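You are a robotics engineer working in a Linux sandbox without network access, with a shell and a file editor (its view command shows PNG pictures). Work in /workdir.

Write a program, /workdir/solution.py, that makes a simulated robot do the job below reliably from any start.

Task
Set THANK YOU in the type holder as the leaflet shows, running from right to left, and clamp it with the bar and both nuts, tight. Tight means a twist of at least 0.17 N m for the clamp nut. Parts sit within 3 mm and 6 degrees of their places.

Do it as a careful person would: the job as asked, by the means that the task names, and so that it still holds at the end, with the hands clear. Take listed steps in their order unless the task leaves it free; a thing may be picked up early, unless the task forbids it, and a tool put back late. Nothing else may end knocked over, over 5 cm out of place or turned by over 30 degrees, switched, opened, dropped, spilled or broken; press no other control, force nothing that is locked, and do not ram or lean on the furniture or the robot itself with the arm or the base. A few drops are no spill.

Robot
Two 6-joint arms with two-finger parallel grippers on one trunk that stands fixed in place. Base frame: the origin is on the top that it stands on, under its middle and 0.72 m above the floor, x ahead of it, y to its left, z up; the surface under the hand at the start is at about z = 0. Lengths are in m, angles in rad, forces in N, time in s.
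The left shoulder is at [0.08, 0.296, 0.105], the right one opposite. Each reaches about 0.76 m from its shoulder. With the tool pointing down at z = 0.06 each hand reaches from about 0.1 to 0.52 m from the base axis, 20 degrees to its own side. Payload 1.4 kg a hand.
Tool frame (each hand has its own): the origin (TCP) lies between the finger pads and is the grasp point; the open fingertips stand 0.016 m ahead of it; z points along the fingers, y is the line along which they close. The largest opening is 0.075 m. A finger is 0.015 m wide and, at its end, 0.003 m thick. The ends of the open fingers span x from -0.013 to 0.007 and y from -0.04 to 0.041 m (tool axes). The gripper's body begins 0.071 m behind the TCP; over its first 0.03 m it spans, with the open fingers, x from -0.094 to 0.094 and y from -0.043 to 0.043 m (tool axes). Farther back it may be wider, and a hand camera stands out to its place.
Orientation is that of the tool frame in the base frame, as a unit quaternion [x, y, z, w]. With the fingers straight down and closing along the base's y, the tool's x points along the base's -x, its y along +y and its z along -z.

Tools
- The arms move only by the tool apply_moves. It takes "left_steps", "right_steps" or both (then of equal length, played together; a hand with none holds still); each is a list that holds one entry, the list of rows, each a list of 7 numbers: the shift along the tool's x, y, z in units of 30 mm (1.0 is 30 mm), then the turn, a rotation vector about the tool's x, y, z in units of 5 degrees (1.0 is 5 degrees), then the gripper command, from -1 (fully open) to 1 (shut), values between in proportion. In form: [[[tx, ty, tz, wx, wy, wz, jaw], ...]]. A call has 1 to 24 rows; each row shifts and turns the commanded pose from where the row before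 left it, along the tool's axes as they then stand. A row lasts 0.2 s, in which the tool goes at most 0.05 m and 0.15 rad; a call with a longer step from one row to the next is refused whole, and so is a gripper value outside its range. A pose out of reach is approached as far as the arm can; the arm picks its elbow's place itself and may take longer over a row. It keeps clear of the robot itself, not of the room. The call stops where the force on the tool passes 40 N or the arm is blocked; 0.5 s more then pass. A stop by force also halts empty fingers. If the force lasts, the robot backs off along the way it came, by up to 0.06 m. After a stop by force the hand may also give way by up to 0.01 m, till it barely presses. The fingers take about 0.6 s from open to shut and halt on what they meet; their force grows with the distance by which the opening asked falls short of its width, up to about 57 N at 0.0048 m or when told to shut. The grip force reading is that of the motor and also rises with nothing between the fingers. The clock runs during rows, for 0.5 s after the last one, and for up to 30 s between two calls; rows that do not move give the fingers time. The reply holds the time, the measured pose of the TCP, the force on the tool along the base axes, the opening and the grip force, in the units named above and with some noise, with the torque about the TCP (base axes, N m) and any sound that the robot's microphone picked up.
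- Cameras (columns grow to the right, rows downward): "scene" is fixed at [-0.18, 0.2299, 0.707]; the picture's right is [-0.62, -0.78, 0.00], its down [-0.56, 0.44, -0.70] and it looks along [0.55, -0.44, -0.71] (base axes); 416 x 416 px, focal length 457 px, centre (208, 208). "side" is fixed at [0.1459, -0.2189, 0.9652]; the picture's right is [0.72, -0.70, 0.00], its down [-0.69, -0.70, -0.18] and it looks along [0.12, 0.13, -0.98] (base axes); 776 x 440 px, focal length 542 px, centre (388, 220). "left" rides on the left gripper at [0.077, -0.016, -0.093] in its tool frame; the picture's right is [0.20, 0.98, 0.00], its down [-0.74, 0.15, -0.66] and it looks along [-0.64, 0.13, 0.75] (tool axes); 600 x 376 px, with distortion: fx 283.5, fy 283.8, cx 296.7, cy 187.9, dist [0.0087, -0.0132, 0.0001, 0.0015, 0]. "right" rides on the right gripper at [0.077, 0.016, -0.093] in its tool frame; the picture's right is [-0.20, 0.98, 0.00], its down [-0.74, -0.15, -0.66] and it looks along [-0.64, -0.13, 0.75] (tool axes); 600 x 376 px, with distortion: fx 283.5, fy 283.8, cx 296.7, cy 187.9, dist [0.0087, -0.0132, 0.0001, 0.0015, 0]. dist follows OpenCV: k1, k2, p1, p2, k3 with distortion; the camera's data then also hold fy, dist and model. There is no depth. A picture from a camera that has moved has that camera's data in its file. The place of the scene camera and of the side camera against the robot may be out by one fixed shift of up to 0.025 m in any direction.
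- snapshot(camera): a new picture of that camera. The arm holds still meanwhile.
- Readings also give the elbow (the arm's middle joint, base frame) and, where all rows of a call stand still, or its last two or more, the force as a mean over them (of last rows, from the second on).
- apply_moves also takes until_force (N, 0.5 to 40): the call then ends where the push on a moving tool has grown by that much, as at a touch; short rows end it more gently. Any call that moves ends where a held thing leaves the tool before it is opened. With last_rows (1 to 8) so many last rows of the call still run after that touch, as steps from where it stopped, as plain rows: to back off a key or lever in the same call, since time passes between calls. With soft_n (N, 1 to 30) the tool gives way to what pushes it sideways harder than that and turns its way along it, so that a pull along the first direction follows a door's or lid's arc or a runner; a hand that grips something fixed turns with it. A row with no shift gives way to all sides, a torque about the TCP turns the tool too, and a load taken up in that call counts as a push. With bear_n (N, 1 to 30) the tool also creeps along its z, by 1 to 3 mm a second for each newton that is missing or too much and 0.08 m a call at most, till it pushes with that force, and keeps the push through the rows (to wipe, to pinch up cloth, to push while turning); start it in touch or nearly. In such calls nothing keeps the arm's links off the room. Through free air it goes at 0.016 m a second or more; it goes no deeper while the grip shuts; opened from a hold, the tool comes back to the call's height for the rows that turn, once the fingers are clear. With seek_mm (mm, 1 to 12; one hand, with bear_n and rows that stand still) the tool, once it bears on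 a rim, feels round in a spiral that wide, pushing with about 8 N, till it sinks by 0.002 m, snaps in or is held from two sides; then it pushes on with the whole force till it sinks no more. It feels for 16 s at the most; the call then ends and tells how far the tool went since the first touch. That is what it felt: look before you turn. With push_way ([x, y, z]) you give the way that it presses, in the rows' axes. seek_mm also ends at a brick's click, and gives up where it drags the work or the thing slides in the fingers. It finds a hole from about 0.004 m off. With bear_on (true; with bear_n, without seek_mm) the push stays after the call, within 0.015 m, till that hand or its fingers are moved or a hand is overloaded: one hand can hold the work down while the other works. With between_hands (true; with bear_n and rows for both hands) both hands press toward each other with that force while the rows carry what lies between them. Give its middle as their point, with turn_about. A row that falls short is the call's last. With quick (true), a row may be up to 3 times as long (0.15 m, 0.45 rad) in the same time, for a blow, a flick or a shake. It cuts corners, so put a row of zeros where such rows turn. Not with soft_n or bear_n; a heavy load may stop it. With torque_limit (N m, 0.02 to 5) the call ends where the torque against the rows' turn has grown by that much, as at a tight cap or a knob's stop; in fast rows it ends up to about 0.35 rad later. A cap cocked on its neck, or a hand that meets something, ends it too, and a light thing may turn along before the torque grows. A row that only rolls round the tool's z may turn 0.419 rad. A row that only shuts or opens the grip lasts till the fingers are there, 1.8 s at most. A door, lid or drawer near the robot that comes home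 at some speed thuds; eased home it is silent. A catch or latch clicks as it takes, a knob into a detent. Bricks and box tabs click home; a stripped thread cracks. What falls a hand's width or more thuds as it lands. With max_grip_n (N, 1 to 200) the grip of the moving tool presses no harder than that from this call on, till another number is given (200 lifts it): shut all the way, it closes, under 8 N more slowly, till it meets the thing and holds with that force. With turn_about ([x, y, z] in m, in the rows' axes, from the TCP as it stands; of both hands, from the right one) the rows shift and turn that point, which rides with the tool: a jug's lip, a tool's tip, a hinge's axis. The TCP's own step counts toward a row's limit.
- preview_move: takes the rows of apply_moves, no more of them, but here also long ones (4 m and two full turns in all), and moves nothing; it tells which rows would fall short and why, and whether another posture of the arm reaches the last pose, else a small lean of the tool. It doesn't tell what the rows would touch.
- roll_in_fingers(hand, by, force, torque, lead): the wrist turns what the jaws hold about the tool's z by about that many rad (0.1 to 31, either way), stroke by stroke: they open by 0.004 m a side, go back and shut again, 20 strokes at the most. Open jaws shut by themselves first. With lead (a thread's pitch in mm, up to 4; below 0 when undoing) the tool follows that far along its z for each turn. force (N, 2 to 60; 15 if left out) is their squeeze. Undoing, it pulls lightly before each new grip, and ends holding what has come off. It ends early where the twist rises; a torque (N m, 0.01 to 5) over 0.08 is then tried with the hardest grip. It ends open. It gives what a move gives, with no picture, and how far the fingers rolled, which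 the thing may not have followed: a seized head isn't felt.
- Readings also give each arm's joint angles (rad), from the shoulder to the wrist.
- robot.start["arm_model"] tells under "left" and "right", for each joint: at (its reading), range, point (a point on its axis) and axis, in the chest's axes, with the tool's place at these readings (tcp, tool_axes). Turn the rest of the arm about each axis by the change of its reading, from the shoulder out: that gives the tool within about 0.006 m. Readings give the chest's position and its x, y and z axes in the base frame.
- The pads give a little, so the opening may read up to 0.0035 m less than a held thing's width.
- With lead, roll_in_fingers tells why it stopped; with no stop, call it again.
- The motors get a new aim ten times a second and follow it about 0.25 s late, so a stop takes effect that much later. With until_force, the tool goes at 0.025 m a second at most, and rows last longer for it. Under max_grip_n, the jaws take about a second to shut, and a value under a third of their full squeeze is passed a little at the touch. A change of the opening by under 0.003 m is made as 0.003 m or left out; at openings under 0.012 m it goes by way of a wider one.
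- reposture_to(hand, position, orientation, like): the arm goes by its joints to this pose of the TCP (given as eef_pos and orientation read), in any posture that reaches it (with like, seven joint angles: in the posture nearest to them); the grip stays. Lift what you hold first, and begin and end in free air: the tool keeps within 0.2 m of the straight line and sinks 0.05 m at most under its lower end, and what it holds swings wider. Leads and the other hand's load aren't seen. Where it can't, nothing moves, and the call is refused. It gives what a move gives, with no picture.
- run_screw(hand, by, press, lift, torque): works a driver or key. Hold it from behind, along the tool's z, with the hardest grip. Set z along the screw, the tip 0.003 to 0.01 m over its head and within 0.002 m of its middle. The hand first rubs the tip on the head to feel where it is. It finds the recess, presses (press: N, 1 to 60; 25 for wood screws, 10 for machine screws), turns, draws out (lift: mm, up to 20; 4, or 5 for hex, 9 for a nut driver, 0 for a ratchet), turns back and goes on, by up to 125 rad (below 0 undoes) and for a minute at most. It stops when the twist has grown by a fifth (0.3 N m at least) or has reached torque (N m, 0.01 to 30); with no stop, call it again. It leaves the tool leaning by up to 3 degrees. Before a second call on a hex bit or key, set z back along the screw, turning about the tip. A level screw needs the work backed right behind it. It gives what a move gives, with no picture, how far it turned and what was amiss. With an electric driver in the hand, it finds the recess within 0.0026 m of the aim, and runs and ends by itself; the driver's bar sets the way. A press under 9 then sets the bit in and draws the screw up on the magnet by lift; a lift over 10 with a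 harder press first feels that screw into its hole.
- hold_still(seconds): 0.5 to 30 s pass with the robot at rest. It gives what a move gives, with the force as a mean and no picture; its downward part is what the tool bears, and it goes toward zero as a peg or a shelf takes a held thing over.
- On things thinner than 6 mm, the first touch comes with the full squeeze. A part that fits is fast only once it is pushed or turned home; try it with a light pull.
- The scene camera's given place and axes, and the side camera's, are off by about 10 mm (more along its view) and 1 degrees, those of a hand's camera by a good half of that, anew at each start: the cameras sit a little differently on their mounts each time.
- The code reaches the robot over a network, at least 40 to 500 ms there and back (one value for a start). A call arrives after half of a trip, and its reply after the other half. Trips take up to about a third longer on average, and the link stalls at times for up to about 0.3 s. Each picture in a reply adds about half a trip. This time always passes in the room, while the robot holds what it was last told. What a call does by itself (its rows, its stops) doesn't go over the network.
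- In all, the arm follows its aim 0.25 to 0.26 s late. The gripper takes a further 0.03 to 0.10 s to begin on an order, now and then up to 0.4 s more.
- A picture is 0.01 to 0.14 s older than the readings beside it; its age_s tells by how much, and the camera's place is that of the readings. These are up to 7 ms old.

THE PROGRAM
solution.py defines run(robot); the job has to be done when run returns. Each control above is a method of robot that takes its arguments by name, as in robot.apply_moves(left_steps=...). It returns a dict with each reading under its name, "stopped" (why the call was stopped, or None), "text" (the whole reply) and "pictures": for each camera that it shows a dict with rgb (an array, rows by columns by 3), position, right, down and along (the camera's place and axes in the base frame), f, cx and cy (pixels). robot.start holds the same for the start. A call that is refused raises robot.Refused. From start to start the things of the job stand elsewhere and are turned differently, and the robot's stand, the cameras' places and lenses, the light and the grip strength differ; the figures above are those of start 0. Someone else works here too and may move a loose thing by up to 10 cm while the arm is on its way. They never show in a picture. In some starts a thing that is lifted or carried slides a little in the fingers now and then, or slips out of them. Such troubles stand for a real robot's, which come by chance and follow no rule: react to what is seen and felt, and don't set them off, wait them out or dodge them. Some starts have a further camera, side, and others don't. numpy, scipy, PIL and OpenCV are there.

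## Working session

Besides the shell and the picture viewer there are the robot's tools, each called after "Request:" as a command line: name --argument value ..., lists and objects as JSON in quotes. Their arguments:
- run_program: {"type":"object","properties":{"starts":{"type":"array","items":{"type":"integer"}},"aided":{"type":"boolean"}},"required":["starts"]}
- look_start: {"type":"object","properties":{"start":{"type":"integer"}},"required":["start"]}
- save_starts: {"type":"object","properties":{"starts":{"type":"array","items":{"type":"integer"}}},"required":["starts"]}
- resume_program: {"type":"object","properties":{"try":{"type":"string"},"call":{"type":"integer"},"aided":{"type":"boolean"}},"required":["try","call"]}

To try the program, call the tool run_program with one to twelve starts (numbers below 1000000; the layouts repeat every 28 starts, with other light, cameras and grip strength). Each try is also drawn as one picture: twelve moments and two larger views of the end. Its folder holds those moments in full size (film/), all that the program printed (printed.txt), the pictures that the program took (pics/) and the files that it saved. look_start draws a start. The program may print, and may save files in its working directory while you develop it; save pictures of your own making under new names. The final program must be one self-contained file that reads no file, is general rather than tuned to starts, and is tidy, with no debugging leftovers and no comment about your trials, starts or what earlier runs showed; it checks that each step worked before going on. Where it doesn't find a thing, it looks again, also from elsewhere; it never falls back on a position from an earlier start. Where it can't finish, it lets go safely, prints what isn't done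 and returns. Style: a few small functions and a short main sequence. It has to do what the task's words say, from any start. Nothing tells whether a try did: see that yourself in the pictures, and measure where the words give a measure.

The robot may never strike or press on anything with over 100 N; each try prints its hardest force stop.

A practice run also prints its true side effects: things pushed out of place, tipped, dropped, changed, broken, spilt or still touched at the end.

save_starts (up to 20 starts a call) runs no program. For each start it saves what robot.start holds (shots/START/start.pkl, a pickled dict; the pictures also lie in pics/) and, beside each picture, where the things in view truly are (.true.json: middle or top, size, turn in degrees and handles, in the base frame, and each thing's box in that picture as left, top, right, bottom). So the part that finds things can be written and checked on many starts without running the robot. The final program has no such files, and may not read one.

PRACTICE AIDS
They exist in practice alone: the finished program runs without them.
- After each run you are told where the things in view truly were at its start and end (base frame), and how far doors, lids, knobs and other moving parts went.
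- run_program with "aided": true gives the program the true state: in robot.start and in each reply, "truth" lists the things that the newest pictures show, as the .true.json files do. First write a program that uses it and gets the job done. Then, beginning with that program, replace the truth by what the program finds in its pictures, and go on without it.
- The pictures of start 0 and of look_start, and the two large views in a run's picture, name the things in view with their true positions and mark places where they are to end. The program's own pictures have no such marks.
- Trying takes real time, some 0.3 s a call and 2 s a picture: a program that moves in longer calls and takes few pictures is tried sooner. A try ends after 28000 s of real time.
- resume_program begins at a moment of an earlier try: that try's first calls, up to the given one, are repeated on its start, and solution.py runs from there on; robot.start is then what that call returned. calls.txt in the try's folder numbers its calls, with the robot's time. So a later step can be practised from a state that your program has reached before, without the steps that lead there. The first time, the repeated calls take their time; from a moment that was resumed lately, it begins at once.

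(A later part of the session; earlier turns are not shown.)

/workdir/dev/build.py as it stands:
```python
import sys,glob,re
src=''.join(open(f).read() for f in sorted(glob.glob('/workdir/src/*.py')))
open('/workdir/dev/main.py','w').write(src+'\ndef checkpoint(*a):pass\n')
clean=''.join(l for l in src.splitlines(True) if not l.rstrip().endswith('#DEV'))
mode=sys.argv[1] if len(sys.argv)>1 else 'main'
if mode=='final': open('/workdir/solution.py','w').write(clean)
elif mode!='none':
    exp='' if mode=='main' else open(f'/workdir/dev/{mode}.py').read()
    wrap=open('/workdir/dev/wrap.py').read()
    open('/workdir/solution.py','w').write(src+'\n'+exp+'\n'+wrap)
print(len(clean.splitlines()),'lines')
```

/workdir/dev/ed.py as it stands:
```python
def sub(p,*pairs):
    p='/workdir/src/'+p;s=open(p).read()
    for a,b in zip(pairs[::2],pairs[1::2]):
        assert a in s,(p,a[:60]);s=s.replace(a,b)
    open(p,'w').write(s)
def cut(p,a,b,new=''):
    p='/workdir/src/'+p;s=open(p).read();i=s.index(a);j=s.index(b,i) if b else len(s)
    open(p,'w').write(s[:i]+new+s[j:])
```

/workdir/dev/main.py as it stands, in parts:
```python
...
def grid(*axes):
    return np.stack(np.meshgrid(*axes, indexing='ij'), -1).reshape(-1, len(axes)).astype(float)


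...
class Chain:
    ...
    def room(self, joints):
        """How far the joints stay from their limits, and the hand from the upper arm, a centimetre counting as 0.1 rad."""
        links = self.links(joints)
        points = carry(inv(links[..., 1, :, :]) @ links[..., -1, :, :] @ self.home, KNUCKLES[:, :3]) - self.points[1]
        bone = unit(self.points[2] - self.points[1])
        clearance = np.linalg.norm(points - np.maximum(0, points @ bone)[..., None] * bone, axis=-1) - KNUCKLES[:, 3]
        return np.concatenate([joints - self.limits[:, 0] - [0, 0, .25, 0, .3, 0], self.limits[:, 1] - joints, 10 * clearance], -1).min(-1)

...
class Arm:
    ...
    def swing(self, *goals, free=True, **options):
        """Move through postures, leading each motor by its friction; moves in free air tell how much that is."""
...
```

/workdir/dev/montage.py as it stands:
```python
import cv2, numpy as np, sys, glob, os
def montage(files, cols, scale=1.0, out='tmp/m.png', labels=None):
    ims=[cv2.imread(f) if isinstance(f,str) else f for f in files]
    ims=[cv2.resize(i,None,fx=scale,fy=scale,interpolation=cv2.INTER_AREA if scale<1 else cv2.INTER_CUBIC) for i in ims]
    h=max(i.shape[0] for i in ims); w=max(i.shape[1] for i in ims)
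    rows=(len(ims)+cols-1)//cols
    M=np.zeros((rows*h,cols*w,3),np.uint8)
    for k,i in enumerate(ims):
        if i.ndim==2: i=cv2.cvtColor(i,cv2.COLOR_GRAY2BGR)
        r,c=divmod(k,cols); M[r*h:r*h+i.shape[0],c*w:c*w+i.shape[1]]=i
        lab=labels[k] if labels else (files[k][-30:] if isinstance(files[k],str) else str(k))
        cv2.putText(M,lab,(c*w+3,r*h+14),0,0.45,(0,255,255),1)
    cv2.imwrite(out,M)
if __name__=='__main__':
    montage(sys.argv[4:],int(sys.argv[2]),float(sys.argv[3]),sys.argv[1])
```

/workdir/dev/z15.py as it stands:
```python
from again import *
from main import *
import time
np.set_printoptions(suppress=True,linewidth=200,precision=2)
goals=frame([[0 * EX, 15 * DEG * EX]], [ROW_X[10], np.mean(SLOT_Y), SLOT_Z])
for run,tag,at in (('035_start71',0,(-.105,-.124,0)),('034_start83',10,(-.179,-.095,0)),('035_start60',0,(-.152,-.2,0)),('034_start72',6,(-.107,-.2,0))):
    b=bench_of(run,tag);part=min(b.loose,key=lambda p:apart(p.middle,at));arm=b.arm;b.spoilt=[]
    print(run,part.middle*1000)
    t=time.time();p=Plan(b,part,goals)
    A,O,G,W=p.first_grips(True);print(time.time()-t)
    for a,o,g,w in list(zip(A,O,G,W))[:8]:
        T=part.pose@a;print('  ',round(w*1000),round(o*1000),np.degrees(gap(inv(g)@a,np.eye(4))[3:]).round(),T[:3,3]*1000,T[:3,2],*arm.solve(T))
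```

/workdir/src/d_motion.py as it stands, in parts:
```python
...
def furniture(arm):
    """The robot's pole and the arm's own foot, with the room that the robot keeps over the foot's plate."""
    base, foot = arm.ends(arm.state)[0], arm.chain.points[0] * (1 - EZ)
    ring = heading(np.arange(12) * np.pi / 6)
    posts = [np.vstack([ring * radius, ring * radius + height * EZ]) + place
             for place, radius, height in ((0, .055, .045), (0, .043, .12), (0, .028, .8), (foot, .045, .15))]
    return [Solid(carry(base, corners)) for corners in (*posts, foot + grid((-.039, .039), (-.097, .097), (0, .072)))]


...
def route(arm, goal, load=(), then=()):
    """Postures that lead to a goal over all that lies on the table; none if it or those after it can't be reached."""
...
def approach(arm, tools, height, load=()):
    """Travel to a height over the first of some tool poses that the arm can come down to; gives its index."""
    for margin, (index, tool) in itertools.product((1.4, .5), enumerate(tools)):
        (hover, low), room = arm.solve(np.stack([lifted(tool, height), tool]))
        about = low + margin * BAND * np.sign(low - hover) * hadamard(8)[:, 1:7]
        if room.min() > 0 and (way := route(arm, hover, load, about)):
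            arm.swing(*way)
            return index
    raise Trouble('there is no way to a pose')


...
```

```bash
cd /workdir; cat src/b_view.py src/e_parts.py
```

```text
# ---------------------------------------------------------------- pictures and edge fitting

LOCATED = .42


def blur(image, sigma):
    return cv2.GaussianBlur(image, (0, 0), sigma)


def slopes(image):
    return cv2.Sobel(image, -1, 1, 0, scale=1 / 8), cv2.Sobel(image, -1, 0, 1, scale=1 / 8)


def doubled(normal):
    """Directions with their angle doubled, so that opposite ones agree."""
    x, y = normal[..., 0], normal[..., 1]
    return np.stack([x * x - y * y, 2 * x * y], -1)


class View:
    """A picture with its camera's pose and the hand that stands in front of it."""

    def __init__(self, picture, width=OPEN):
        self.picture, self.rgb = picture, np.asarray(picture['rgb'])
        self.size = np.array(self.rgb.shape[1::-1])
        self.focal = np.array([picture['f'], picture.get('fy', picture['f'])])
        self.centre = np.array([picture['cx'], picture['cy']]) - .5
        self.dist = np.array(picture.get('dist', np.zeros(5)), float)
        self.read = self.pose = from_axes(picture['right'], picture['along'], picture['position'])
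        self.width, self.mount = width, None

    @property
    def eye(self):
        return self.pose[:3, 3]

    @property
    def tool(self):
        return self.pose @ inv(self.mount)

    def project(self, points):
        local = (points - self.eye) @ self.pose[:3, :3]
        flat = np.clip(local[..., :2] / np.maximum(local[..., 2:], 1e-3), -3, 3)
        x, y = flat[..., 0], flat[..., 1]
        r = np.minimum(x * x + y * y, 2.2)
        k1, k2, p1, p2, k3 = self.dist
        gain = 1 + r * (k1 + r * (k2 + r * k3))
        bent = [x * gain + 2 * p1 * x * y + p2 * (r + 2 * x * x), y * gain + p1 * (r + 2 * y * y) + 2 * p2 * x * y]
        return np.stack(bent, -1) * self.focal + self.centre

    def inside(self, pixels, border=3):
        return ((pixels > border) & (pixels < self.size - 1 - border)).all(-1)

    def sample(self, image, pixels):
        """Read an image of any scale at pixel positions."""
        at = ((pixels + .5) * (image.shape[1] / self.size[0]) - .5).astype(np.float32).reshape(-1, 2)
        rows = np.resize(at, (len(at) // 1024 + 1, 1024, 2))
        values = cv2.remap(image, rows, None, cv2.INTER_LINEAR).reshape((-1,) + image.shape[2:])
        return values[:len(at)].reshape(pixels.shape[:-1] + image.shape[2:])

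    @functools.lru_cache(maxsize=40)
    def field(self, name):
        return getattr(self, name)().astype(np.float32)

    def free(self):
        """1 where the room is seen, 0 on the hand and at the picture's border."""
        mask = np.ones(self.rgb.shape[:2], np.uint8)
        if self.mount is not None:
            for solid in hand_solids(self.width):
                pixels = self.project(carry(self.tool, solid.corners)).round().astype(np.int32)
                cv2.fillConvexPoly(mask, cv2.convexHull(pixels), 0)
        return cv2.erode(mask, np.ones((7, 7)), borderValue=0)

    def greenness(self):
        red, green, _ = cv2.split(blur(self.rgb.astype(np.float32), 1))
        return (green - red) / (green + red + 20)

    def borders(self):
        """The fall of the greenness: the outlines of the mat and of what lies on it."""
        return np.dstack(slopes(-self.field('greenness'))) * self.field('free')[..., None] / .025

    def lines(self):
        """Thin bright lines, by strength and doubled direction."""
        gx, gy = slopes(np.log(blur(self.rgb.astype(np.float32).mean(2), .8) + 15))
        (xx, xy), (_, yy) = slopes(gx), slopes(gy)
        return np.dstack([yy - xx, -2 * xy]) / .008

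    def edges(self):
        """Colour edges at twice the resolution, by strength and doubled direction."""
        image = cv2.resize(blur(self.rgb.astype(np.float32), .6), None, fx=2, fy=2, interpolation=cv2.INTER_CUBIC)
        gx, gy = slopes(image)
        field = blur(np.dstack([(gx * gx - gy * gy).sum(2), 2 * (gx * gy).sum(2)]), .8)
        field /= np.sqrt(np.linalg.norm(field, axis=2, keepdims=True)) + 1e-6
        return field / (.03 * cv2.resize(blur(self.rgb.astype(np.float32).mean(2), 5) + 40, None, fx=2, fy=2))[..., None]

    def rough(self):
        """Edges of capped strength, blurred for a search."""
        field = self.field('edges')
        return cv2.resize(blur(field / np.maximum(1, np.linalg.norm(field, axis=2, keepdims=True)), 2), tuple(self.size))

    def sees(self, points, solids=()):
        """Whether points are in the picture and hidden neither by the hand nor by the solids."""
        seen = self.inside(self.project(points))
        for solid in solids:
            seen[seen] = ~solid.hides(points[seen], self.eye, -.2 * MM)
        if self.mount is not None:
            doubt = seen & (self.sample(self.field('free'), self.project(points)) < .5)
            local, hidden = carry(inv(self.tool), points[doubt]), False
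            for solid in hand_solids(self.width):
                hidden = hidden | solid.hides(local, self.mount[:3, 3], .5 * MM)
            seen[doubt] = ~hidden
        return seen

    def normals(self, points, directions):
        """Pixels of edge points, the edges' normals there, and their length in pixels per metre."""
        pixels = self.project(points)
        run = (self.project(points + 1e-4 * directions) - pixels) / 1e-4
        return pixels, unit(run[..., ::-1] * [-1, 1]), np.linalg.norm(run, axis=-1)

    def hits(self, name, points, directions, reach):
        """Where a field peaks across model edges.

        Gives each point's pixels per metre of shift along the three axes, and the offsets and
        strengths of the peaks on its normal.
        """
        pixels, normal, _ = self.normals(points, directions)
        step = .5 if reach < 5 else 1
        offsets = np.arange(-reach - step, reach + 1.5 * step, step)
        values = self.sample(self.field(name), pixels[..., None, :] + offsets[:, None] * normal[..., None, :])
        values = np.einsum('...sk,...k->...s', values, (normal if name == 'borders' else doubled(normal)).astype(np.float32))
        a, b, c = values[..., :-2], values[..., 1:-1], values[..., 2:]
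        strength = np.where((b > a) & (b >= c) & (b > .2), np.minimum(b, 1 + .1 * b), 0)
        place = offsets[1:-1] + step * .5 * (a - c) / np.minimum(a - 2 * b + c, -1e-6)
        best = np.argsort(-strength, -1)[..., :3 if reach < 10 else 8]
        lever = [((self.project(points + 1e-5 * axis) - pixels) * normal).sum(-1) / 1e-5 for axis in np.eye(3)]
        return np.stack(lever, -1), np.take_along_axis(place, best, -1), np.take_along_axis(strength, best, -1)


def twist_rows(lever, points, pivot):
    """How edge points move across their edges as their body shifts, and turns about a pivot."""
    return np.concatenate([lever, np.cross(points - pivot, lever)], -1)


def settle(rows, places, strengths, sigmas, stiffness, pull, weights=1.):
    """The step that best lays edge points on their peaks, with ever narrower matching.

    Gives the step, the information matrix and each point's support, from 0 to about 1.
    """
    step = np.zeros(rows.shape[:-2] + rows.shape[-1:])
    for sigma in sigmas:
        miss = places - rows @ step[..., None]
        share = strengths * np.exp(-.5 * (miss / sigma) ** 2)
        share *= np.asarray(weights)[..., None] / (share.sum(-1, keepdims=True) + .25) / sigma ** 2
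        information = (rows.swapaxes(-1, -2) * share.sum(-1)[..., None, :]) @ rows + stiffness
        force = ((share * places).sum(-1)[..., None] * rows).sum(-2) + pull
        step = np.linalg.solve(information, force[..., None])[..., 0]
    miss = places - rows @ step[..., None]
    return step, information, (np.minimum(strengths, 1) * np.exp(-.5 * (miss / sigma) ** 2)).max(-1)


def landmarks(view, reach):
    """The mat's and the holder's edges in a view: rows for the camera's pose, and the peaks."""
    kinds = [('borders', MAT_EDGES), ('borders', HOLDER_EDGES)] if reach > 10 else [
        ('borders', MAT_EDGES), ('edges', HOLDER_EDGES), ('edges', SLOT_EDGES), ('lines', MAT_LINES)]
    found = []
    for name, model in kinds:
        points, directions = model[view.sees(model[:, 0], [HOLDER])].swapaxes(0, 1)
        lever, places, strengths = view.hits(name, points, directions, reach)
        found.append((-twist_rows(lever, points, view.eye), places, strengths))
    return [np.concatenate(column) for column in zip(*found)]


def align(view, expected, stiffness, reaches):
    """Fit a view's pose to the landmarks. Gives the share of them that was found, and the information matrix."""
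    view.pose = expected
    for reach in reaches:
        step, information, support = settle(*landmarks(view, reach), np.geomspace(reach / 2, max(.6, reach / 10), 5),
                                            stiffness, stiffness @ gap(expected, view.pose), .1)
        view.pose = nudge(view.pose, step)
    return support.sum() / (len(support) + 10), information


def find_mat(pictures):
    """The holder's frame in the robot's, roughly, from the fixed cameras."""
    cells = grid(np.arange(-.3, .9, .01), np.arange(-.8, .8, .01), [MAT_Z])
    green = []
    for view in map(View, pictures):
        pixels = view.project(cells)
        green.append(np.clip(view.sample(view.field('greenness'), pixels) * 8, -.5, 1) * view.inside(pixels))
    green = np.mean(green, 0).reshape(120, 160).astype(np.float32)
    best = []
    for angle in np.arange(0, 360, 2) * DEG:
        x, y, _ = (grid(np.arange(-35, 36), np.arange(-35, 36), [0]) * .01 @ frame(angle * EZ)[:3, :3]).T
        beyond = np.maximum(np.abs(x) - MAT_X[1], np.abs(y - np.mean(MAT_Y)) - np.ptp(MAT_Y) / 2)
        holder = (np.abs(x) < HOLDER_X[1]) & (np.abs(y) < HOLDER_Y[1])
        match = cv2.filter2D(green, -1, np.where(holder, -1., np.where(beyond < 0, 1., -1. * (beyond < .04))).reshape(71, 71))
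        match = np.where(cells @ heading(angle + np.pi / 2) > 0, match.ravel(), -np.inf)
        best.append((match.max(), angle, cells[match.argmax()] * [1, 1, 0]))
    _, angle, place = max(best, key=lambda entry: entry[0])
    return frame(angle * EZ, place)


def find_mount(views, nominal):
    """The hand camera's true pose in the tool frame, from the open fingers in its pictures."""
    lines = [FINGER_OUTER[:3], FINGER_OUTER[3:], FINGER_INNER, MM * np.array([(6.5, .7, 16), (6.5, 2.2, 16)])]
    points, directions = along([side for line in lines for side in both_fingers(line, OPEN)], 1.5 * MM).swapaxes(0, 1)
    view = View(dict(views[0].picture))
    view.pose = nominal
    view.field = {name: np.median([other.field(name) for other in views], 0) for name in ('edges', 'rough')}.get
    shifts = grid(*[np.arange(-24, 25, 1.5) * MM] * 3)
    wanted = doubled(view.normals(points, directions)[1])
    score = [(view.sample(view.field('rough'), view.project(points - part[:, None])) * wanted).sum((1, 2))
             for part in np.array_split(shifts, 16)]
    view.pose = shifted(nominal, shifts[np.concatenate(score).argmax()])
    stiffness = np.diag(np.repeat([.02, .003], 3) ** -2)
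    for reach in (4, 3, 2):
        lever, places, strengths = view.hits('edges', points, directions, reach)
        step, _, support = settle(-twist_rows(lever, points, view.eye), places, strengths,
                                  np.geomspace(reach / 2, .5, 5), stiffness, stiffness @ gap(nominal, view.pose))
        view.pose = nudge(view.pose, step)
    if support.mean() < .5:
        raise Trouble('the fingers are not recognised in the hand camera')
    return view.pose


# ---------------------------------------------------------------- the parts and their recognition

def arc(x, y, a, b, turn=(0, 360)):
    return (heading(np.linspace(*turn, 13) * DEG)[:, :2] * (a, b) + (x, y)).tolist()


WIDTHS = dict(T=13, H=14.7, A=15.6, N=14.8, K=13.8, Y=13.6, O=16, U=14.3)
STROKES = dict(T=[[(-1, 1), (1, 1)], [(0, 1), (0, -1)]], H=[[(-1, -1), (-1, 1)], [(1, -1), (1, 1)], [(-1, 0), (1, 0)]],
               A=[[(-1, -1), (0, 1), (1, -1)], [(-.6, -.35), (.6, -.35)]], N=[[(-1, 1), (-1, -1), (1, 1), (1, -1)]],
               K=[[(1, -1), (1, 1)], [(-1, 1), (1, -.2)], [(-1, -1), (.35, .15)]], O=[arc(0, 0, 1, 1)],
               Y=[[(-1, 1), (0, 0), (1, 1)], [(0, 0), (0, -1)]], U=[[(-1, 1), *arc(0, -.28, 1, .72, (180, 360)), (1, 1)]])
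FACE = grid(np.arange(-6, 6.1, .75), np.arange(-5.25, 10.6, .75), [22.3]) * MM
UPRIGHT, ON_SIDE, ON_END = [np.zeros(3)], [90 * DEG * EY, -90 * DEG * EY], [-90 * DEG * EX, 180 * DEG * EY, 114 * DEG * EX]


class Shape:
    """A part's solids, its edges and the turns in which it can rest. The origin is under its middle."""

    def __init__(self, name, solids, lines, rests, step=2 * MM, marks=()):
        self.name, self.solids, self.rests = name, solids, frame(rests)
        self.edges, self.step = np.vstack([along(lines, step), *[along([line], .6 * MM) for line in marks]]), step
        self.corners = np.vstack([solid.corners for solid in solids])
        self.middle = EZ * self.corners[:, 2].max() / 2

    def shown(self, poses, view):
        """Which edge points the part itself doesn't hide."""
        eye = carry(inv(poses), view.eye[None])[..., 0, :]
        return ~np.any([solid.hides(self.edges[:, 0], eye, -.2 * MM) for solid in self.solids], 0)


def circle(x, z, radius, corners=16):
    return heading(np.linspace(0, 2 * np.pi, corners + 1)) * radius + [x, 0, z]


def type_shape(name, width, height):
    half, foot = width / 2, 9.2
    profile = [(-11.5, 0), (11.5, 0), (11.5, height), (-6.5, height), (-6.5, foot), (-11.5, foot), (-11.5, 0)]
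    lines = [[(x, y, max(z, .6)) for y, z in profile] for x in (-half, half)]
    lines += list(np.swapaxes(lines, 0, 1)[:-1])
    solids = [Solid(MM * grid((-half, half), y, z)) for y, z in (((-6.5, 11.5), (0, height)), ((-11.5, 11.5), (0, foot)))]
    image = np.zeros((300, 300), np.uint8)
    for stroke in STROKES.get(name, ()):
        cv2.polylines(image, [((np.array(stroke) * (half - 2.4, 6.35) + (15, 17.6)) * 10).round().astype(np.int32)], False, 1, 29)
    for contour in cv2.findContours(image, cv2.RETR_LIST, cv2.CHAIN_APPROX_NONE)[0]:
        lines.append([(x / 10 - 15, y / 10 - 15, 22.3) for x, y in (*contour[::16, 0], contour[0, 0])])
    shape = Shape(name, solids, [np.array(line) * MM for line in lines], UPRIGHT + ON_SIDE + ON_END)
    shape.width, shape.height = width * MM, height * MM
    shape.glyph = blur(image.astype(np.float32), 5)[tuple((FACE[:, 1::-1] / MM * 10 + 150).round().astype(int).T)]
    return shape


LETTERS = {name: type_shape(name, width, 21.2) for name, width in WIDTHS.items()}
UNREAD = [type_shape('unread letter', width, 21.2) for width in (14.4, 13.2, 15.8)]
SPACER = type_shape('spacer', 10, 20)
NUT_RADIUS = .0122
NUT = Shape('nut', [Solid(np.vstack([circle(0, z, NUT_RADIUS, 12)[1:] for z in (0, .008)]))],
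            [circle(0, .008, NUT_RADIUS), circle(0, .0005, NUT_RADIUS), circle(0, .008, .003, 8)], UPRIGHT)
BAR = Shape('bar', [box((-.116, .116), (-.012, .012), (0, .004)), box((-.05, .05), (-.003, .003), (0, .012))],
< truncated lines 285-293 >
...e, pose, score=0., support=0.):
        self.shape, self.pose, self.score, self.support = shape, pose, score, support

    @property
    def middle(self):
        return carry(self.pose, self.shape.middle[None])[0]

    @property
    def solids(self):
        return [solid.moved(self.pose) for solid in self.shape.solids]


def ground(points):
    """The height of the table, the mat or the holder under points."""
    def within(x, y):
        return (points[..., 0] > x[0]) & (points[..., 0] < x[1]) & (points[..., 1] > y[0]) & (points[..., 1] < y[1])
    return np.select([within(SLOT_X, SLOT_Y), within(HOLDER_X, HOLDER_Y), within(MAT_X, MAT_Y)], [SLOT_Z, HOLDER_Z, MAT_Z])


def sight(shape, poses, view, solids):
    """A shape's edge points and directions for each pose, and how much each counts in a view. The slot's edges don't."""
    points, directions = carry(poses, shape.edges[:, 0]), shape.edges[:, 1] @ poses[..., :3, :3].swapaxes(-1, -2)
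    own = (np.abs(SLOT.distance(points * (1 - EZ))) > 1.5 * MM) | (points[..., 2] > HOLDER_Z + 2.5 * MM) | (HOLDER not in solids)
    length = np.minimum(view.normals(points, directions)[2] * shape.step / 3, 1)
    return points, directions, length * own * shape.shown(poses, view) * view.sees(points, solids)


def refine(shape, poses, views, solids, spread, reaches=(4, 2.5, 2)):
    """Fit poses of a shape to the edges in some views; gives them as parts, the best first."""
    centring = frame(place=shape.middle)
    start = poses = poses @ centring
    stiffness = np.diag(np.asarray(spread, float) ** -2)
    for reach in reaches:
        found = []
        for view in views:
            points, directions, weights = sight(shape, poses @ inv(centring), view, solids)
            lever, places, strengths = view.hits('edges', points, directions, reach)
            found.append((twist_rows(lever, points, poses[:, None, :3, 3]), places, strengths, weights))
        rows, places, strengths, weights = (np.concatenate(column, 1) for column in zip(*found))
        step, _, support = settle(rows, places, strengths, np.geomspace(reach / 2, .7, 4), stiffness, gap(start, poses) @ stiffness, .4 * weights)
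        poses = nudge(poses, step)
    if shape is NUT:
        poses = from_axes(start[:, :3, 0], poses[:, :3, 2], poses[:, :3, 3])
    scores, shares = ((support - .35) * weights).sum(1), (support * weights).sum(1) / (weights.sum(1) + 1)
    return sorted(map(Part, [shape] * len(poses), poses @ inv(centring), scores, shares), key=lambda part: -part.score)


def grounded(shape, turns, place):
    """Turned poses of a shape, with their middle over a place and their lowest corner on it."""
    shift = place - carry(turns, shape.middle[None])[..., 0, :]
    shift[..., 2] = place[2] - carry(turns, shape.corners)[..., 2].min(-1)
    return shifted(turns, shift)


def resting_poses(shape, place):
    """The ways a shape can stand or lie about a place, or lean there on the mat's edge."""
    yaws = frame(np.arange(0, 360 if shape is not NUT else 1, 10)[:, None] * DEG * EZ)
    turns = (yaws @ shape.rests[:, None]).reshape(-1, 4, 4)
    around = heading(np.arange(4) * np.pi / 2)
    options = [(turns, level) for level in set(ground(place + .014 * around))]
    for out in around:
        level = ground(place + np.outer([.004, .016], out)).min()
        if level < ground(place - np.outer([.013, .026], out)).max():
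            options += [(frame(np.cross(EZ, out) * tilt * DEG) @ turns[:3 * len(yaws)], level) for tilt in (18, 29, 40)]
    return np.concatenate([grounded(shape, turns, np.r_[place[:2], level]) for turns, level in options])


def distinct(poses, costs, count):
    """The indices of the cheapest poses that differ clearly from one another."""
    best, order = [], np.argsort(costs)[:np.isfinite(costs).sum()]
    while len(best) < count and len(order):
        best.append(order[0])
        order = order[np.linalg.norm(gap(poses[order], poses[order[0]]) / np.repeat([.006, .2], 3), axis=1) > 1]
    return best


def agreement(shape, poses, shifts, view):
    """For each pose and shift, how well a shape's edges agree with a view."""
    points, directions = carry(poses, shape.edges[:, 0]), shape.edges[:, 1] @ poses[:, :3, :3].swapaxes(-1, -2)
    pixels, normal, scale = view.normals(points, directions)
    weights = np.minimum(scale * shape.step / 3, 1) * shape.shown(poses, view)
    middle = points.mean((0, 1))
    moves = (view.project(middle + shifts) - view.project(middle)).astype(np.float32)
    values = view.sample(view.field('rough'), pixels.astype(np.float32)[:, None] + moves[:, None])
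    wanted = (doubled(normal) * weights[..., None]).astype(np.float32).reshape(len(poses), -1, 1)
    return (values.reshape(len(poses), len(shifts), -1) @ wanted)[..., 0] - .15 * weights.sum(1, keepdims=True)


def search(shape, poses, shifts, views, count):
    """The poses, each at its best shift, that agree best with the views."""
    scores = np.vstack([sum(agreement(shape, batch, shifts, view) for view in views)
                        for batch in np.array_split(poses, len(poses) * len(shifts) // 4400 + 1)])
    best = distinct(poses, -scores.max(1), count)
    return shifted(poses[best], shifts[scores[best].argmax(1)])


def read(part, views, solids):
    """How well each glyph agrees with a letter's face."""
    points = carry(part.pose, FACE + grid([-.7, 0, .7], [-.7, 0, .7], [0])[:, None] * MM)
    glyphs = unit(np.array([shape.glyph - shape.glyph.mean() for shape in LETTERS.values()]))
    total, weights = 0, .15
    for view in views:
        weight = max(0, unit(view.eye - points[4, 0]) @ part.pose[:3, 2] - .2) * view.sees(points[4], solids).mean() ** 4
        face = view.sample(view.rgb[..., 1], view.project(points)).astype(float)
        total = total + weight * (unit(face - face.mean(1, keepdims=True)) @ glyphs.T).max(0)
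        weights += weight
    return total / weights


def nearest_views(views, place, solids, count=4):
    """The closest views that show the whole of a small part, from different sides."""
    probe = place + grid([-.01, .01], [-.01, .01], [0])
    views = [view for view in views if view.sees(probe).all() and view.sees(probe + .006 * EZ, solids).mean() > .4]
    chosen = []
    while views and len(chosen) < count:
        rays = np.array([view.eye - place for view in views])
        alike = sum(np.exp(-np.linalg.norm(unit(rays) - unit(view.eye - place), axis=1) / .4) for view in chosen)
        hidden = np.array([1 - view.sees(probe, solids).mean() for view in views])
        chosen.append(views.pop(np.argmin(np.linalg.norm(rays, axis=1) * (1 + .5 * alike + 2 * hidden))))
    return chosen


LEVEL = [.004, .004, .0004, .01, .01, .15]
LOOSE = [.004, .004, .002, .12, .12, .15]


def bedded(part, views, solids):
    """A part set exactly on level ground if it nearly is; one that is sunk into the ground or floats counts for less."""
    shape, place = part.shape, part.middle
    ups = shape.rests[:, 2, :3]
    up = part.pose[:3, :3] @ ups[np.argmax(ups @ part.pose[2, :3])]
    corners = carry(part.pose, shape.corners)
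    level = ground(place)
    if up[2] > np.cos(11 * DEG) and abs(corners[:, 2].min() - level) < 4.5 * MM:
        pose = grounded(shape, frame(np.cross(up, EZ)) @ part.pose, np.r_[place[:2], level])
        flat = refine(shape, pose[None], views, solids, LEVEL, (2.5, 2))[0]
        if flat.score > .72 * part.score:
            flat.score = max(flat.score, part.score)
            return flat
    core = place + .8 * (corners - place)
    sunk, afloat = (ground(core) - core[:, 2]).max(), (corners[:, 2] - ground(corners)).min()
    part.score *= np.clip(1 - sunk / .004, .3, 1) * np.clip(1.25 - afloat / .006, .6, 1)
    return part


def colour_fits(part, views):
    """Letters are of brass; the other parts are grey."""
    points = part.middle + grid(*[[-.003, 0, .003]] * 3)
    _, green, blue = np.log(np.vstack([view.sample(view.rgb, view.project(points)) for view in views]) + 8.).T
    return (np.median(green - blue) > .22) != (part.shape in (NUT, SPACER))


def recognise(place, shifts, views, solids):
    """The small part that best explains the views at some shifts from a place."""
    parts = []
    for shape in (NUT, SPACER, UNREAD[0]):
        poses = search(shape, resting_poses(shape, place), shifts, views[:3], 4 if shape is NUT else 12)
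        parts += [part for part in refine(shape, poses, views, solids, LOOSE, (3, 2)) if colour_fits(part, views)]
    for rank, part in enumerate([part for part in parts if part.shape in UNREAD]):
        match = read(part, views, solids)
        for shape in [list(LETTERS.values())[match.argmax()]] if match.max() > .4 else UNREAD[1:] * (rank < 3):
            parts += refine(shape, part.pose[None], views, solids, LOOSE, (2.5, 2))
    parts = [bedded(part, views, solids) for part in sorted(parts, key=lambda part: -part.score)[:6]]
    return max(parts, key=lambda part: part.score, default=Part(SPACER, frame(place=place)))


CELLS = grid(np.arange(-.42, .42, .002), np.arange(-.3, .25, .002), [0]).reshape(420, -1, 3)
CELLS[..., 2] = blur(np.where(ground(CELLS) > 0, .018, .008), 2)


def mosaic(views):
    """The mean logarithmic colour of the table's cells, and how well they are seen."""
    total, counts = 0, 0
    for view in views:
        pixels = view.project(CELLS)
        good = view.sample(view.field('free'), pixels) * (np.linalg.norm(CELLS - view.eye, axis=2) < .36)
        total, counts = total + good[..., None] * np.log(view.sample(view.rgb, pixels) + 5.), counts + good
    return total / (counts[..., None] + 1e-9), counts


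def strangeness(colours, seen):
    """How far each cell's hue is from any blend of the mat's and the table's."""
    hues = colours[..., [0, 2]] - colours[..., 1:2]
    mat, table = (hues[seen & (ground(CELLS) == level)] for level in (MAT_Z, 0))
    if min(len(mat), len(table)) < 100:
        return np.zeros(seen.shape)
    mat, table = np.median(mat, 0), np.median(table, 0)
    blend = np.clip((hues - mat) @ (table - mat) / np.sum((table - mat) ** 2), -.3, 1.3)
    return np.linalg.norm(hues - mat - blend[..., None] * (table - mat), axis=2) * seen


def clutter(views, solids):
    """A map of the table that is high where the views show edges that the solids don't explain."""
    total, counts = 0, 0
    for view in views:
        known = view.field('free').copy()
        for solid in solids:
            cv2.fillConvexPoly(known, cv2.convexHull(view.project(solid.corners).round().astype(np.int32)), 0)
        for line in (outline(MAT_X, MAT_Y, z) for z in (0, MAT_Z)):
            cv2.polylines(known, [view.project(along([line], .01)[:, 0]).round().astype(np.int32)], True, 0, 3)
        pixels = view.project(CELLS)
        valid = view.sample(cv2.erode(known, np.ones((5, 5))), pixels)
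        edges = view.sample(np.clip(np.linalg.norm(view.field('edges'), axis=2) - .8, 0, 1), pixels)
        cover = blur(valid, 3)
        good = (cover > .4) & (np.linalg.norm(CELLS - view.eye, axis=2) < .36)
        total, counts = total + good * np.log(blur(edges * valid, 3) / (cover + .05) + .02), counts + good
    return blur(np.exp((total + .5 * np.log(.02)) / (counts + .5)), 1)


def suspects(views, solids, walls):
    """Places where something unknown seems to lie, the most striking first."""
    colours, counts = mosaic(views)
    bare = np.all([solid.distance(CELLS * (1 - EZ) + solid.corners[:, 2].mean() * EZ) > .002 for solid in solids], 0)
    bare &= np.all([solid.distance(CELLS) > .006 for solid in walls], 0)
    strange = np.minimum(strangeness(colours, counts > .9), .35) * bare
    values = (clutter(views, solids) + 1.2 * np.maximum(0, blur(strange, 2.5) - blur(strange, 9))) * bare
    found = (values == cv2.dilate(values, np.ones((9, 9)))) & (values > .07)
    suspects.values = values  #DEV
    return CELLS[found][np.argsort(-values[found])]


def find_leaflet(views):
    """The leaflet is the stretch behind the mat that doesn't look like the table."""
    colours, counts = mosaic(views)
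    band = CELLS[0, :, 1] > .225
    strange = ((np.minimum(strangeness(colours, counts > .9), .2) - .1) * (counts > .9))[:, band].mean(1)
    middle = CELLS[np.convolve(strange, np.ones(210), 'same').argmax(), 0, 0]
    return leaflet(middle - .215, middle + .215)


BAR_SEARCH = [(grid([0], [0], [0], [0]), (4, 2.5, 2)),  # shifts in millimetres, rolls in degrees, and the reaches in pixels
              (grid([0], [-8, 0, 8], [-4, 6], [0, 30, -30, 138, -138]), (9, 6, 4, 2.5)),
              (grid([0], [0], [-7, 0, 7], [0, 15, -15, 30, -30, 138, -138]), (6, 4, 2.5)),
              (grid([0], [-3, 0, 3], [-4, 0, 4], [-10, 0, 10]), (4, 2.5, 2)),
              (grid([0], [0], [-10, -8, -6], [172, 180, 188]), (4, 2.5, 2)),
              (grid(range(-12, 13, 4), [0], [0], [0]), (4, 2.5, 2))]


def fit_bar(middle, views, solids):
    """The best fit of the bar about a guess of its middle's pose: first across its length, in ever finer steps, then along it."""
    cover = [view.sees(carry(middle, BAR.edges[:, 0])).sum() / np.linalg.norm(view.eye - middle[:3, 3]) for view in views]
    views, bars = [views[i] for i in np.argsort(cover)[-6:]], []
    for steps, reaches in BAR_SEARCH:
        if reaches[0] > 4:
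            middle = from_axes(middle[:3, 0], EZ - middle[2, 0] * middle[:3, 0], middle[:3, 3])
        poses = middle @ frame(steps[:, 3:] * DEG * EX, steps[:, :3] * MM) @ frame(place=-BAR.middle)
        bars += refine(BAR, poses, views, solids, [.02, .02, .008, .1, .1, .1], reaches)
        bar = max(bars, key=lambda bar: bar.score)
        middle = bar.pose @ frame(place=BAR.middle)
    return bar


def find_bar(views, solids, walls):
    """The bar is a long dark strip with brighter ground on both sides, other than a wall of the holder."""
    colours, counts = mosaic(views)
    seen = (counts > .9) & (ground(CELLS) != SLOT_Z) & np.all([solid.distance(CELLS) > 0 for solid in walls], 0)
    dark = np.clip(np.median(colours[seen & (ground(CELLS) == MAT_Z), 1]) - colours[..., 1], 0, .6) * seen
    best, yaws = np.zeros((2,) + dark.shape)
    for yaw in np.arange(0, 180, 2) * DEG:
        x, y, _ = np.abs(grid(np.arange(-66, 67), np.arange(-66, 67), [0]) * .002 @ frame(yaw * EZ)[:3, :3]).T
        strip = np.select([(x < .116) & (y < .011), (x < .13) & (y < .024)], [1., -.6])
        match = cv2.filter2D(dark, -1, strip.reshape(133, 133), borderType=cv2.BORDER_CONSTANT)
        yaws, best = np.where(match > best, yaw, yaws), np.maximum(match, best)
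    bars = []
    for _ in range(3):
        guess = frame(yaws.flat[best.argmax()] * EZ, CELLS.reshape(-1, 3)[best.argmax()])
        best[box((-.13, .13), (-.025, .025), (-1, 1)).moved(guess).distance(CELLS) < 0] = 0
        bars.append(fit_bar(guess, views, solids))
    print('bars', [(bar.middle * 1000, round(bar.score)) for bar in bars])  #DEV
    return max(bars, key=lambda bar: (HOLDER.distance(bar.middle) > .01 or bar.middle[2] > HOLDER_Z, bar.score))
```

```bash
cd /workdir/dev; python3 - <<'E'
from ed import *
sub('d_motion.py',"""        if room.min() > 0 and (way := route(arm, hover, load, about)):
            arm.swing(*way)
            return index
""","""        if room.min() > 0 and (way := route(arm, hover, load, about)):
            with contextlib.suppress(Short):
                arm.swing(*way)
                return index
""","grid((-.039, .039), (-.097, .097), (0, .072))","grid((-.04, .04), (-.1, .1), (0, .074))")
E
python3 build.py none; OMP_NUM_THREADS=1 timeout 500 python3 z15.py 2>&1 | cut -c1-170 | head -60
```

```text
1892 lines
035_start71 [-104.37 -124.09   10.11]
plan spacer 36 14.4 way 12 16 13.9 tool z [ 0.52  0.03 -0.86] [ 6.54  8.38 26.74]
16.477473735809326
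   18 36 [30.  0. 20.] [-114.51 -121.5    26.95] [ 0.52  0.03 -0.86] [ 1.48 -0.2   2.52  1.16  1.96  0.71] 0.13899764446065846
   10 20 [15. -0.  0.] [ -96.5  -117.79   25.81] [-0.15 -0.33 -0.93] [ 0.41 -0.14  2.49  1.17  1.52  0.75] 0.08114557447616785
   10 20 [15. -0.  0.] [-102.53 -120.21   22.81] [-0.15 -0.33 -0.93] [ 0.44 -0.15  2.51  1.16  1.5   0.78] 0.05436872820962363
   10 24 [ 15.   0. -20.] [-100.65 -119.57   25.96] [-0.12 -0.3  -0.95] [ 0.52 -0.15  2.49  1.14  1.5   0.52] 0.12842195419904293
   18 36 [30.  0. 20.] [-112.01 -127.6    26.84] [ 0.52  0.03 -0.86] [ 1.5  -0.22  2.54  1.17  1.96  0.73] 0.07743633535378824
   10 24 [ 15.   0. -20.] [-104.46 -121.08   23.22] [ 0.01 -0.25 -0.97] [ 0.65 -0.26  2.53  1.13  1.58  0.67] 0.060217802176228546
   18 32 [15.  0. 20.] [-112.63 -118.63   28.62] [ 0.39 -0.29 -0.87] [1.22 0.01 2.4  1.19 1.77 0.39] 0.1629460107006136
   10 24 [ 15.   0. -20.] [-107.58 -122.44   27.45] [-0.12 -0.3  -0.95] [ 0.56 -0.18  2.5   1.15  1.49  0.55] 0.08150053041449584
034_start83 [-179.38  -94.91    5.15]
plan spacer 144 18.1 way 0 2 1.6 tool z [-0.01 -0.01 -1.  ] [-16.4   2.5  20.5]
36.30542612075806
   18 28 [0. 0. 0.] [-175.58 -104.92   21.61] [-0.01 -0.01 -1.  ] [ 1.23 -0.31  2.51  0.99  1.55  0.32] 0.18222130766052425
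   18 28 [ 0.  0. -0.] [-175.3  -107.41   20.27] [-0.03  0.2  -0.98] [ 1.32 -0.56  2.63  0.92  1.63  0.41] 0.07340393748449116
035_start60 [-151.44 -200.42    9.97]
plan spacer 0 1.4 way 0 1 0.9 tool z [ 0.11 -0.05 -0.99] [ 1.25  2.5  28.43]
0.2501237392425537
   18 28 [ 0. -0.  0.] [-153.8  -202.15   28.38] [ 0.11 -0.05 -0.99] [ 1.73 -0.12  2.34  0.96  1.56 -0.2 ] 0.16030663478912832
034_start72 [-106.82 -200.42   10.22]
plan spacer 12 6.5 way 0 2 1.6 tool z [ 0.12  0.06 -0.99] [-0.   -8.17 21.38]
6.5746705532073975
   10 20 [-0.  0.  0.] [-114.28 -203.7    21.62] [ 0.12  0.06 -0.99] [ 1.73 -0.4   2.59  1.04  1.68 -1.04] 0.16573315338187206
   10 20 [0. 0. 0.] [-109.07 -201.46   26.73] [-0.  0. -1.] [ 1.55 -0.51  2.59  1.07  1.56 -1.22] 0.11000131618638664
   10 20 [0. 0. 0.] [-102.18 -198.48   28.22] [-0.  0. -1.] [ 1.5  -0.52  2.59  1.08  1.56 -1.27] 0.09753771564452937
   10 20 [0. 0. 0.] [-102.18 -198.48   28.22] [-0.  0. -1.] [ 0.85 -0.49  2.59  1.09  1.55  1.22] 0.09642293005013278
   10 20 [-0. -0. -0.] [-112.1  -202.77   26.27] [ 0.25  0.11 -0.96] [ 1.83 -0.3   2.55  1.07  1.78 -0.93] 0.17970257075675622
   10 20 [-0.  0.  0.] [-106.02 -200.13   23.61] [ 0.12  0.06 -0.99] [ 1.68 -0.42  2.59  1.05  1.68 -1.09] 0.14094004951395372
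   10 20 [0. 0. 0.] [-106.78 -200.46   23.72] [-0.  0. -1.] [ 0.88 -0.49  2.61  1.07  1.55  1.25] 0.10673223541113969
   10 20 [-0.  0.  0.] [-100.66 -197.8    23.6 ] [-0.13 -0.05 -0.99] [ 0.7  -0.39  2.59  1.05  1.43  1.06] 0.13812265100582477
```

```bash
cd /workdir/dev; cat again.py; grep -n -E 'plan|cut|seat_type|grasp|set_down' ../runs/038_start139/out.txt | cut -c1-170 | head -80
```

```text
"""upto(run,n): replay a run's own program from the checkpoint before call n; gives module, bench, {call: view}"""
import re,types,contextlib,io
from replay import *
from montage import montage
def upto(run,n,first=None,quiet=True):
    R=Replay(run);M=types.ModuleType('sol');sys.modules['sol']=M
    exec(compile(open(R.d+'/solution.py').read(),'solution.py','exec'),M.__dict__);cv2.setNumThreads(1)
    cps=[(int(t),int(c)) for t,c in re.findall(r'CHECKPOINT (\d+) call (\d+)',open(R.d+'/out.txt').read()) if int(c)<=(first or n)]
    R.L=R.L[:n+1] if R.number(0) is not None else 0
    V={};M.notes=[];loc=M.Arm.locate
    def locate(s,v):
        v.call=R.n;V[R.n]=v;return loc(s,v)
    M.Arm.locate=locate;M.checkpoint=lambda *a:None
    class U(pickle.Unpickler):
        def persistent_load(s,k): return R if k=='robot' else M._SH.get(k) or M.__dict__[k]
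    box=[];B=M.Bench.__init__
    M.Bench.__init__=lambda s,a:(B(s,a),box.append(s))[0]
    with contextlib.suppress(End),contextlib.redirect_stdout(io.StringIO() if quiet else sys.stdout):
        if not cps: M._run(R)
        else:
            t,R.n=cps[-1];box.append(U(open(f'{R.d}/state_{t}.pkl','rb')).load())
            steps=[(M.seat_type,i) for i in range(11)]+[(M.lay_bar,),(M.clamp,M.STUD_X[0]),(M.clamp,M.STUD_X[1])]
            with contextlib.suppress(M.Trouble):
                for s in steps[t:]: M.attempt(s[0],box[0],*s[1:])
    return M,box[0] if box else None,V
def crop(M,v,p,r=.03,models=(),size=380):
    u=v.project(p);k=r*v.focal[0]/np.linalg.norm(v.eye-p);sc=size/2/k
    A=np.array([[sc,0,size/2-u[0]*sc],[0,sc,size/2-u[1]*sc]]);im=cv2.warpAffine(v.rgb[...,::-1].copy(),A,(size,size),flags=cv2.INTER_CUBIC)
    im=(255*(im/255)**.7).astype(np.uint8)
    for P in models:
        if hasattr(P,'shape') and hasattr(P,'pose'):P=M.carry(P.pose,P.shape.edges[P.shape.shown(P.pose,v),0])
        for w in (v.project(P)-u)*sc+size/2:
            if abs(w).max()<2000:cv2.circle(im,tuple((w*16).astype(int)),14,(0,0,255),-1,cv2.LINE_AA,4)
    cv2.putText(im,str(getattr(v,'call','')),(5,20),0,.6,(0,255,255),2)
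    return im
def show(ims,c=4):
    ims=list(ims)
    while len(ims)%c and len(ims)>c:ims.append(0*ims[0])
    cv2.imwrite('/workdir/tmp/a.png',np.vstack([np.hstack(ims[i:i+c]) for i in range(0,len(ims),c)]))
def tell(bench):
    for p in bench.loose: print(p.shape.name,p.middle*1000,round(np.degrees(np.arccos(min(1,p.pose[2,2])))),round(p.score),round(p.support,2))
def bench_of(run,tag):
    import main as M
    R=Replay(run);SH={s.name:s for s in [*M.LETTERS.values(),M.UNREAD[0],M.SPACER,M.NUT,M.BAR]}
    class U(pickle.Unpickler):
        def persistent_load(s,k): return R if k=='robot' else SH.get(k) or M.__dict__[k]
    return U(open(f'{R.d}/state_{tag}.pkl','rb')).load()
19:[80] plan spacer 144 17.8 way 0 2 1.5 tool z [ 0.  0. -1.] [-16.4   2.5  20.5]
20:[83] cut None [ 1.23 -0.37  2.33  1.24  1.56  0.33]
21:[83] seat_type: a move falls short
23:[97] plan spacer 0 1.3 way 0 2 0.4 tool z [ 0.19 -0.08 -0.98] [ 3.59  2.5  28.74]
30:[109] grasp 0 18.0 17.1
47:[143] plan T 0 4.1 way 0 1 1.0 tool z [-0.15  0.15 -0.98] [-5.79  2.5  28.74]
52:[153] grasp 0 18.0 16.7
72:[189] plan H 0 1.4 way 0 1 0.5 tool z [ 0.21  0.01 -0.98] [-6.89  2.5  28.74]
78:[200] grasp 0 18.0 17.1
95:[232] plan A 0 0.9 way 0 1 0.3 tool z [ 0.1   0.   -0.99] [-5.65  2.5  28.43]
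101:[243] grasp 0 18.0 17.1
117:[274] plan N 0 1.8 way 0 1 1.0 tool z [-0.01 -0.11 -0.99] [-4.55  2.5  28.43]
122:[284] grasp 0 18.0 17.1
140:[317] plan K 0 3.0 way 0 1 0.2 tool z [-0.11  0.01 -0.99] [-2.05  2.5  28.93]
146:[328] grasp 0 18.0 17.1
160:[358] plan spacer 0 0.7 way 0 1 0.2 tool z [-0.  0. -1.] [-4.4  2.5 28.5]
167:[370] grasp 0 18.0 16.7
184:[402] plan Y 0 3.3 way 0 1 1.3 tool z [ 0.41 -0.   -0.91] [-8.18  2.5  29.46]
195:[417] grasp 0 18.0 17.1
212:[449] plan O 0 0.5 way 0 1 0.0 tool z [ 0.  0. -1.] [-4.4  2.5 28.5]
219:[461] grasp 0 18.0 17.1
235:[492] plan U 0 0.5 way 0 1 0.0 tool z [-0.    0.01 -1.  ] [-3.3  2.5 28.5]
245:[507] grasp 0 18.0 17.1
263:[541] plan spacer 144 26.8 way 0 16 10.3 tool z [ 0. -0. -1.] [-16.4   2.5  20.5]
264:[559] cut None [ 1.23 -0.37  2.33  1.23  1.55  0.33]
265:[559] seat_type: a move falls short
267:[571] plan spacer 144 36.4 way 0 16 19.8 tool z [ 0.  0. -1.] [-16.4   2.5  20.5]
268:[592] cut None [ 1.23 -0.38  2.33  1.23  1.55  0.33]
269:[592] seat_type: a move falls short
271:[604] plan spacer 144 45.3 way 7 16 28.7 tool z [ 0.25  0.08 -0.97] [-16.    -0.54  21.04]
275:[625] cut None [ 1.56 -0.18  2.44  1.05  1.8   0.33]
283:[635] grasp 0 18.0 17.1
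285:[639] set_down 0 [-111.34   95.     13.  ] [-0.87 -0.5   0.  ] [-0.13 -0.09 -0.99]
289:[659] plan spacer 48 12.8 way 0 2 3.9 tool z [ 0.43  0.26 -0.86] [-13.69   2.5   26.  ]
297:[672] grasp 0 18.0 16.7
299:[677] set_down 0 [-2. 90.  9.] [ 0.2  -0.    0.98] [ 0.75  0.   -0.67]
303:[696] plan spacer 0 0.7 way 0 1 0.2 tool z [ 0.    0.01 -1.  ] [-3.3  2.5 28.5]
308:[706] grasp 0 18.0 16.7
324:[742] plan bar 0 0.3 way 0 2 0.3 tool z [-0.  0. -1.] [ 0.   0.  21.6]
330:[753] grasp 0 6.0 5.3
341:[794] plan nut 6 6.9 way 0 2 2.0 tool z [-0.    0.17 -0.98] [-0.   -4.08 20.82]
352:[810] grasp 0 24.4 22.4
354:[814] set_down 0 [ 0. 90.  8.] [0. 0. 1.] [ 0.    0.16 -0.99]
358:[832] plan nut 0 1.2 way 0 2 1.2 tool z [-0.  0. -1.] [-1.73  1.   19.  ]
363:[842] grasp 0 24.4 22.4
432:[1022] plan nut 6 8.3 way 0 2 1.8 tool z [-0.01  0.12 -0.99] [-0.   -9.71 18.19]
441:[1036] grasp 0 24.4 22.4
443:[1040] set_down 0 [ 0.   87.43 15.84] [0.   0.64 0.77] [-0. -0. -1.]
447:[1057] plan nut 0 1.2 way 0 2 1.2 tool z [ 0. -0. -1.] [ 0.52 -1.93 19.  ]
455:[1070] grasp 0 24.4 22.8
```

```bash
cd /workdir/dev; sed -i 's/b.spoilt=\[\]$/b.spoilt=[];arm.walls=[arm.walls[0],*furniture(arm)]/' z15.py; sed -i "s/('035_start60',0,(-.152,-.2,0)),/('038_start139',10,(-.179,-.095,0)),('035_start60',0,(-.152,-.2,0)),/" z15.py;  OMP_NUM_THREADS=1 timeout 500 python3 z15.py 2>&1 | cut -c1-150 | head -60
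```

```text
035_start71 [-104.37 -124.09   10.11]
plan spacer 36 15.4 way 2 16 10.4 tool z [-0.15 -0.33 -0.93] [ 3.11 -9.69 25.64]
17.824439764022827
   10 20 [15. -0.  0.] [ -96.5  -117.79   25.81] [-0.15 -0.33 -0.93] [ 0.41 -0.14  2.49  1.17  1.52  0.75] 0.08114557447616785
   10 24 [ 15.   0. -20.] [ -96.95 -118.05   25.97] [-0.12 -0.3  -0.95] [ 0.51 -0.14  2.48  1.14  1.51  0.5 ] 0.1523909827660437
   10 24 [ 15.   0. -20.] [-102.13 -120.18   26.22] [ 0.01 -0.25 -0.97] [ 0.63 -0.26  2.51  1.14  1.58  0.66] 0.06390245291058652
   10 24 [ 15.   0. -20.] [ -98.46 -118.58   21.23] [ 0.01 -0.25 -0.97] [ 0.61 -0.24  2.52  1.11  1.59  0.64] 0.10168671962447598
   10 20 [15. -0.  0.] [-100.22 -119.23   20.81] [-0.15 -0.33 -0.93] [ 0.42 -0.14  2.51  1.14  1.51  0.77] 0.07547663530753812
   10 24 [ 15.   0. -20.] [-105.29 -121.42   22.96] [-0.12 -0.3  -0.95] [ 0.55 -0.16  2.5   1.13  1.5   0.54] 0.11049127133857015
   10 28 [ 30.   0. -20.] [-107.49 -119.33   26.62] [ 0.26 -0.41 -0.88] [ 0.9  -0.06  2.42  1.23  1.75  0.98] 0.13503545625498145
   10 25 [30.  0.  0.] [-100.56 -116.32   25.11] [ 0.19 -0.45 -0.87] [ 0.75 -0.07  2.43  1.25  1.73  1.19] 0.11313684433305937
034_start83 [-179.38  -94.91    5.15]
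plan spacer 144 18.1 way 0 2 1.6 tool z [-0.01 -0.01 -1.  ] [-16.4   2.5  20.5]
39.47406220436096
   18 28 [0. 0. 0.] [-175.58 -104.92   21.61] [-0.01 -0.01 -1.  ] [ 1.23 -0.31  2.51  0.99  1.55  0.32] 0.18222130766052425
   18 28 [ 0.  0. -0.] [-175.84 -102.73   21.33] [-0.03  0.2  -0.98] [ 1.3  -0.54  2.62  0.91  1.63  0.39] 0.08729069701591381
038_start139 [-179.29  -94.87    5.17]
plan spacer 144 18.0 way 0 2 1.5 tool z [-0. -0. -1.] [-16.4   2.5  20.5]
39.949947357177734
   18 28 [0. 0. 0.] [-175.57 -104.93   21.61] [-0. -0. -1.] [ 1.24 -0.31  2.51  0.99  1.55  0.33] 0.19052445541299512
   18 28 [ 0.  0. -0.] [-175.83 -102.74   21.34] [-0.02  0.2  -0.98] [ 1.31 -0.53  2.62  0.91  1.63  0.4 ] 0.09481404486581697
035_start60 [-151.44 -200.42    9.97]
plan spacer 0 1.3 way 0 1 0.7 tool z [ 0.11 -0.05 -0.99] [ 2.35  2.5  28.43]
0.29364013671875
   18 28 [ 0. -0.  0.] [-154.82 -201.72   28.37] [ 0.11 -0.05 -0.99] [ 1.73 -0.11  2.34  0.96  1.56 -0.2 ] 0.1698318036468024
034_start72 [-106.82 -200.42   10.22]
plan spacer 12 7.1 way 0 2 1.5 tool z [ 0.16 -0.37 -0.92] [-8.18  2.5  28.96]
7.541977882385254
   18 28 [ 0. -0. -0.] [-107.72 -191.97   29.21] [ 0.16 -0.37 -0.92] [ 1.2   0.15  2.22  1.22  1.56 -0.02] 0.19682815124815173
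   18 28 [ 0. -0. -0.] [-105.51 -197.08   29.14] [ 0.12 -0.28 -0.95] [ 1.2   0.02  2.3   1.16  1.56 -0.01] 0.09368494077788926
   10 20 [ 0. -0. -0.] [ -97.72 -196.53   22.67] [-0.38 -0.16 -0.91] [ 0.47 -0.13  2.54  1.07  1.25  0.79] 0.22011953943639376
   18 28 [ 0. -0.  0.] [-109.03 -188.96   27.97] [ 0.23 -0.54 -0.81] [ 1.2   0.37  2.09  1.34  1.56 -0.02] 0.19822641328837576
   10 20 [-0. -0. -0.] [ -99.15 -197.17   27.75] [-0.26 -0.11 -0.96] [ 0.57 -0.28  2.56  1.08  1.33  0.92] 0.1600479899171947
   10 20 [ 0. -0. -0.] [-104.6  -199.5    20.68] [-0.38 -0.16 -0.91] [ 0.51 -0.15  2.56  1.05  1.24  0.83] 0.21014946513021965
   10 20 [0. 0. 0.] [-100.94 -197.94   26.39] [-0.49 -0.21 -0.85] [ 0.42 -0.01  2.51  1.11  1.17  0.7 ] 0.23844285489644929
   18 28 [ 0.  0. -0.] [-105.55 -197.     28.62] [ 0.2  -0.46 -0.87] [ 1.2   0.24  2.19  1.27  1.56 -0.02] 0.21072330373108217
```

```bash
cd /workdir/dev; python3 build.py main; rm -rf ../tmp/src_bak8; cp -r ../src ../tmp/src_bak8; df -h /workdir | tail -1; free -m
```

```text
1892 lines
/dev/vda        252G  4.3G   77G   6% /
               total        used        free      shared  buff/cache   available
Mem:            3984         367        3414          13         450        3617
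Swap:              0           0           0
```

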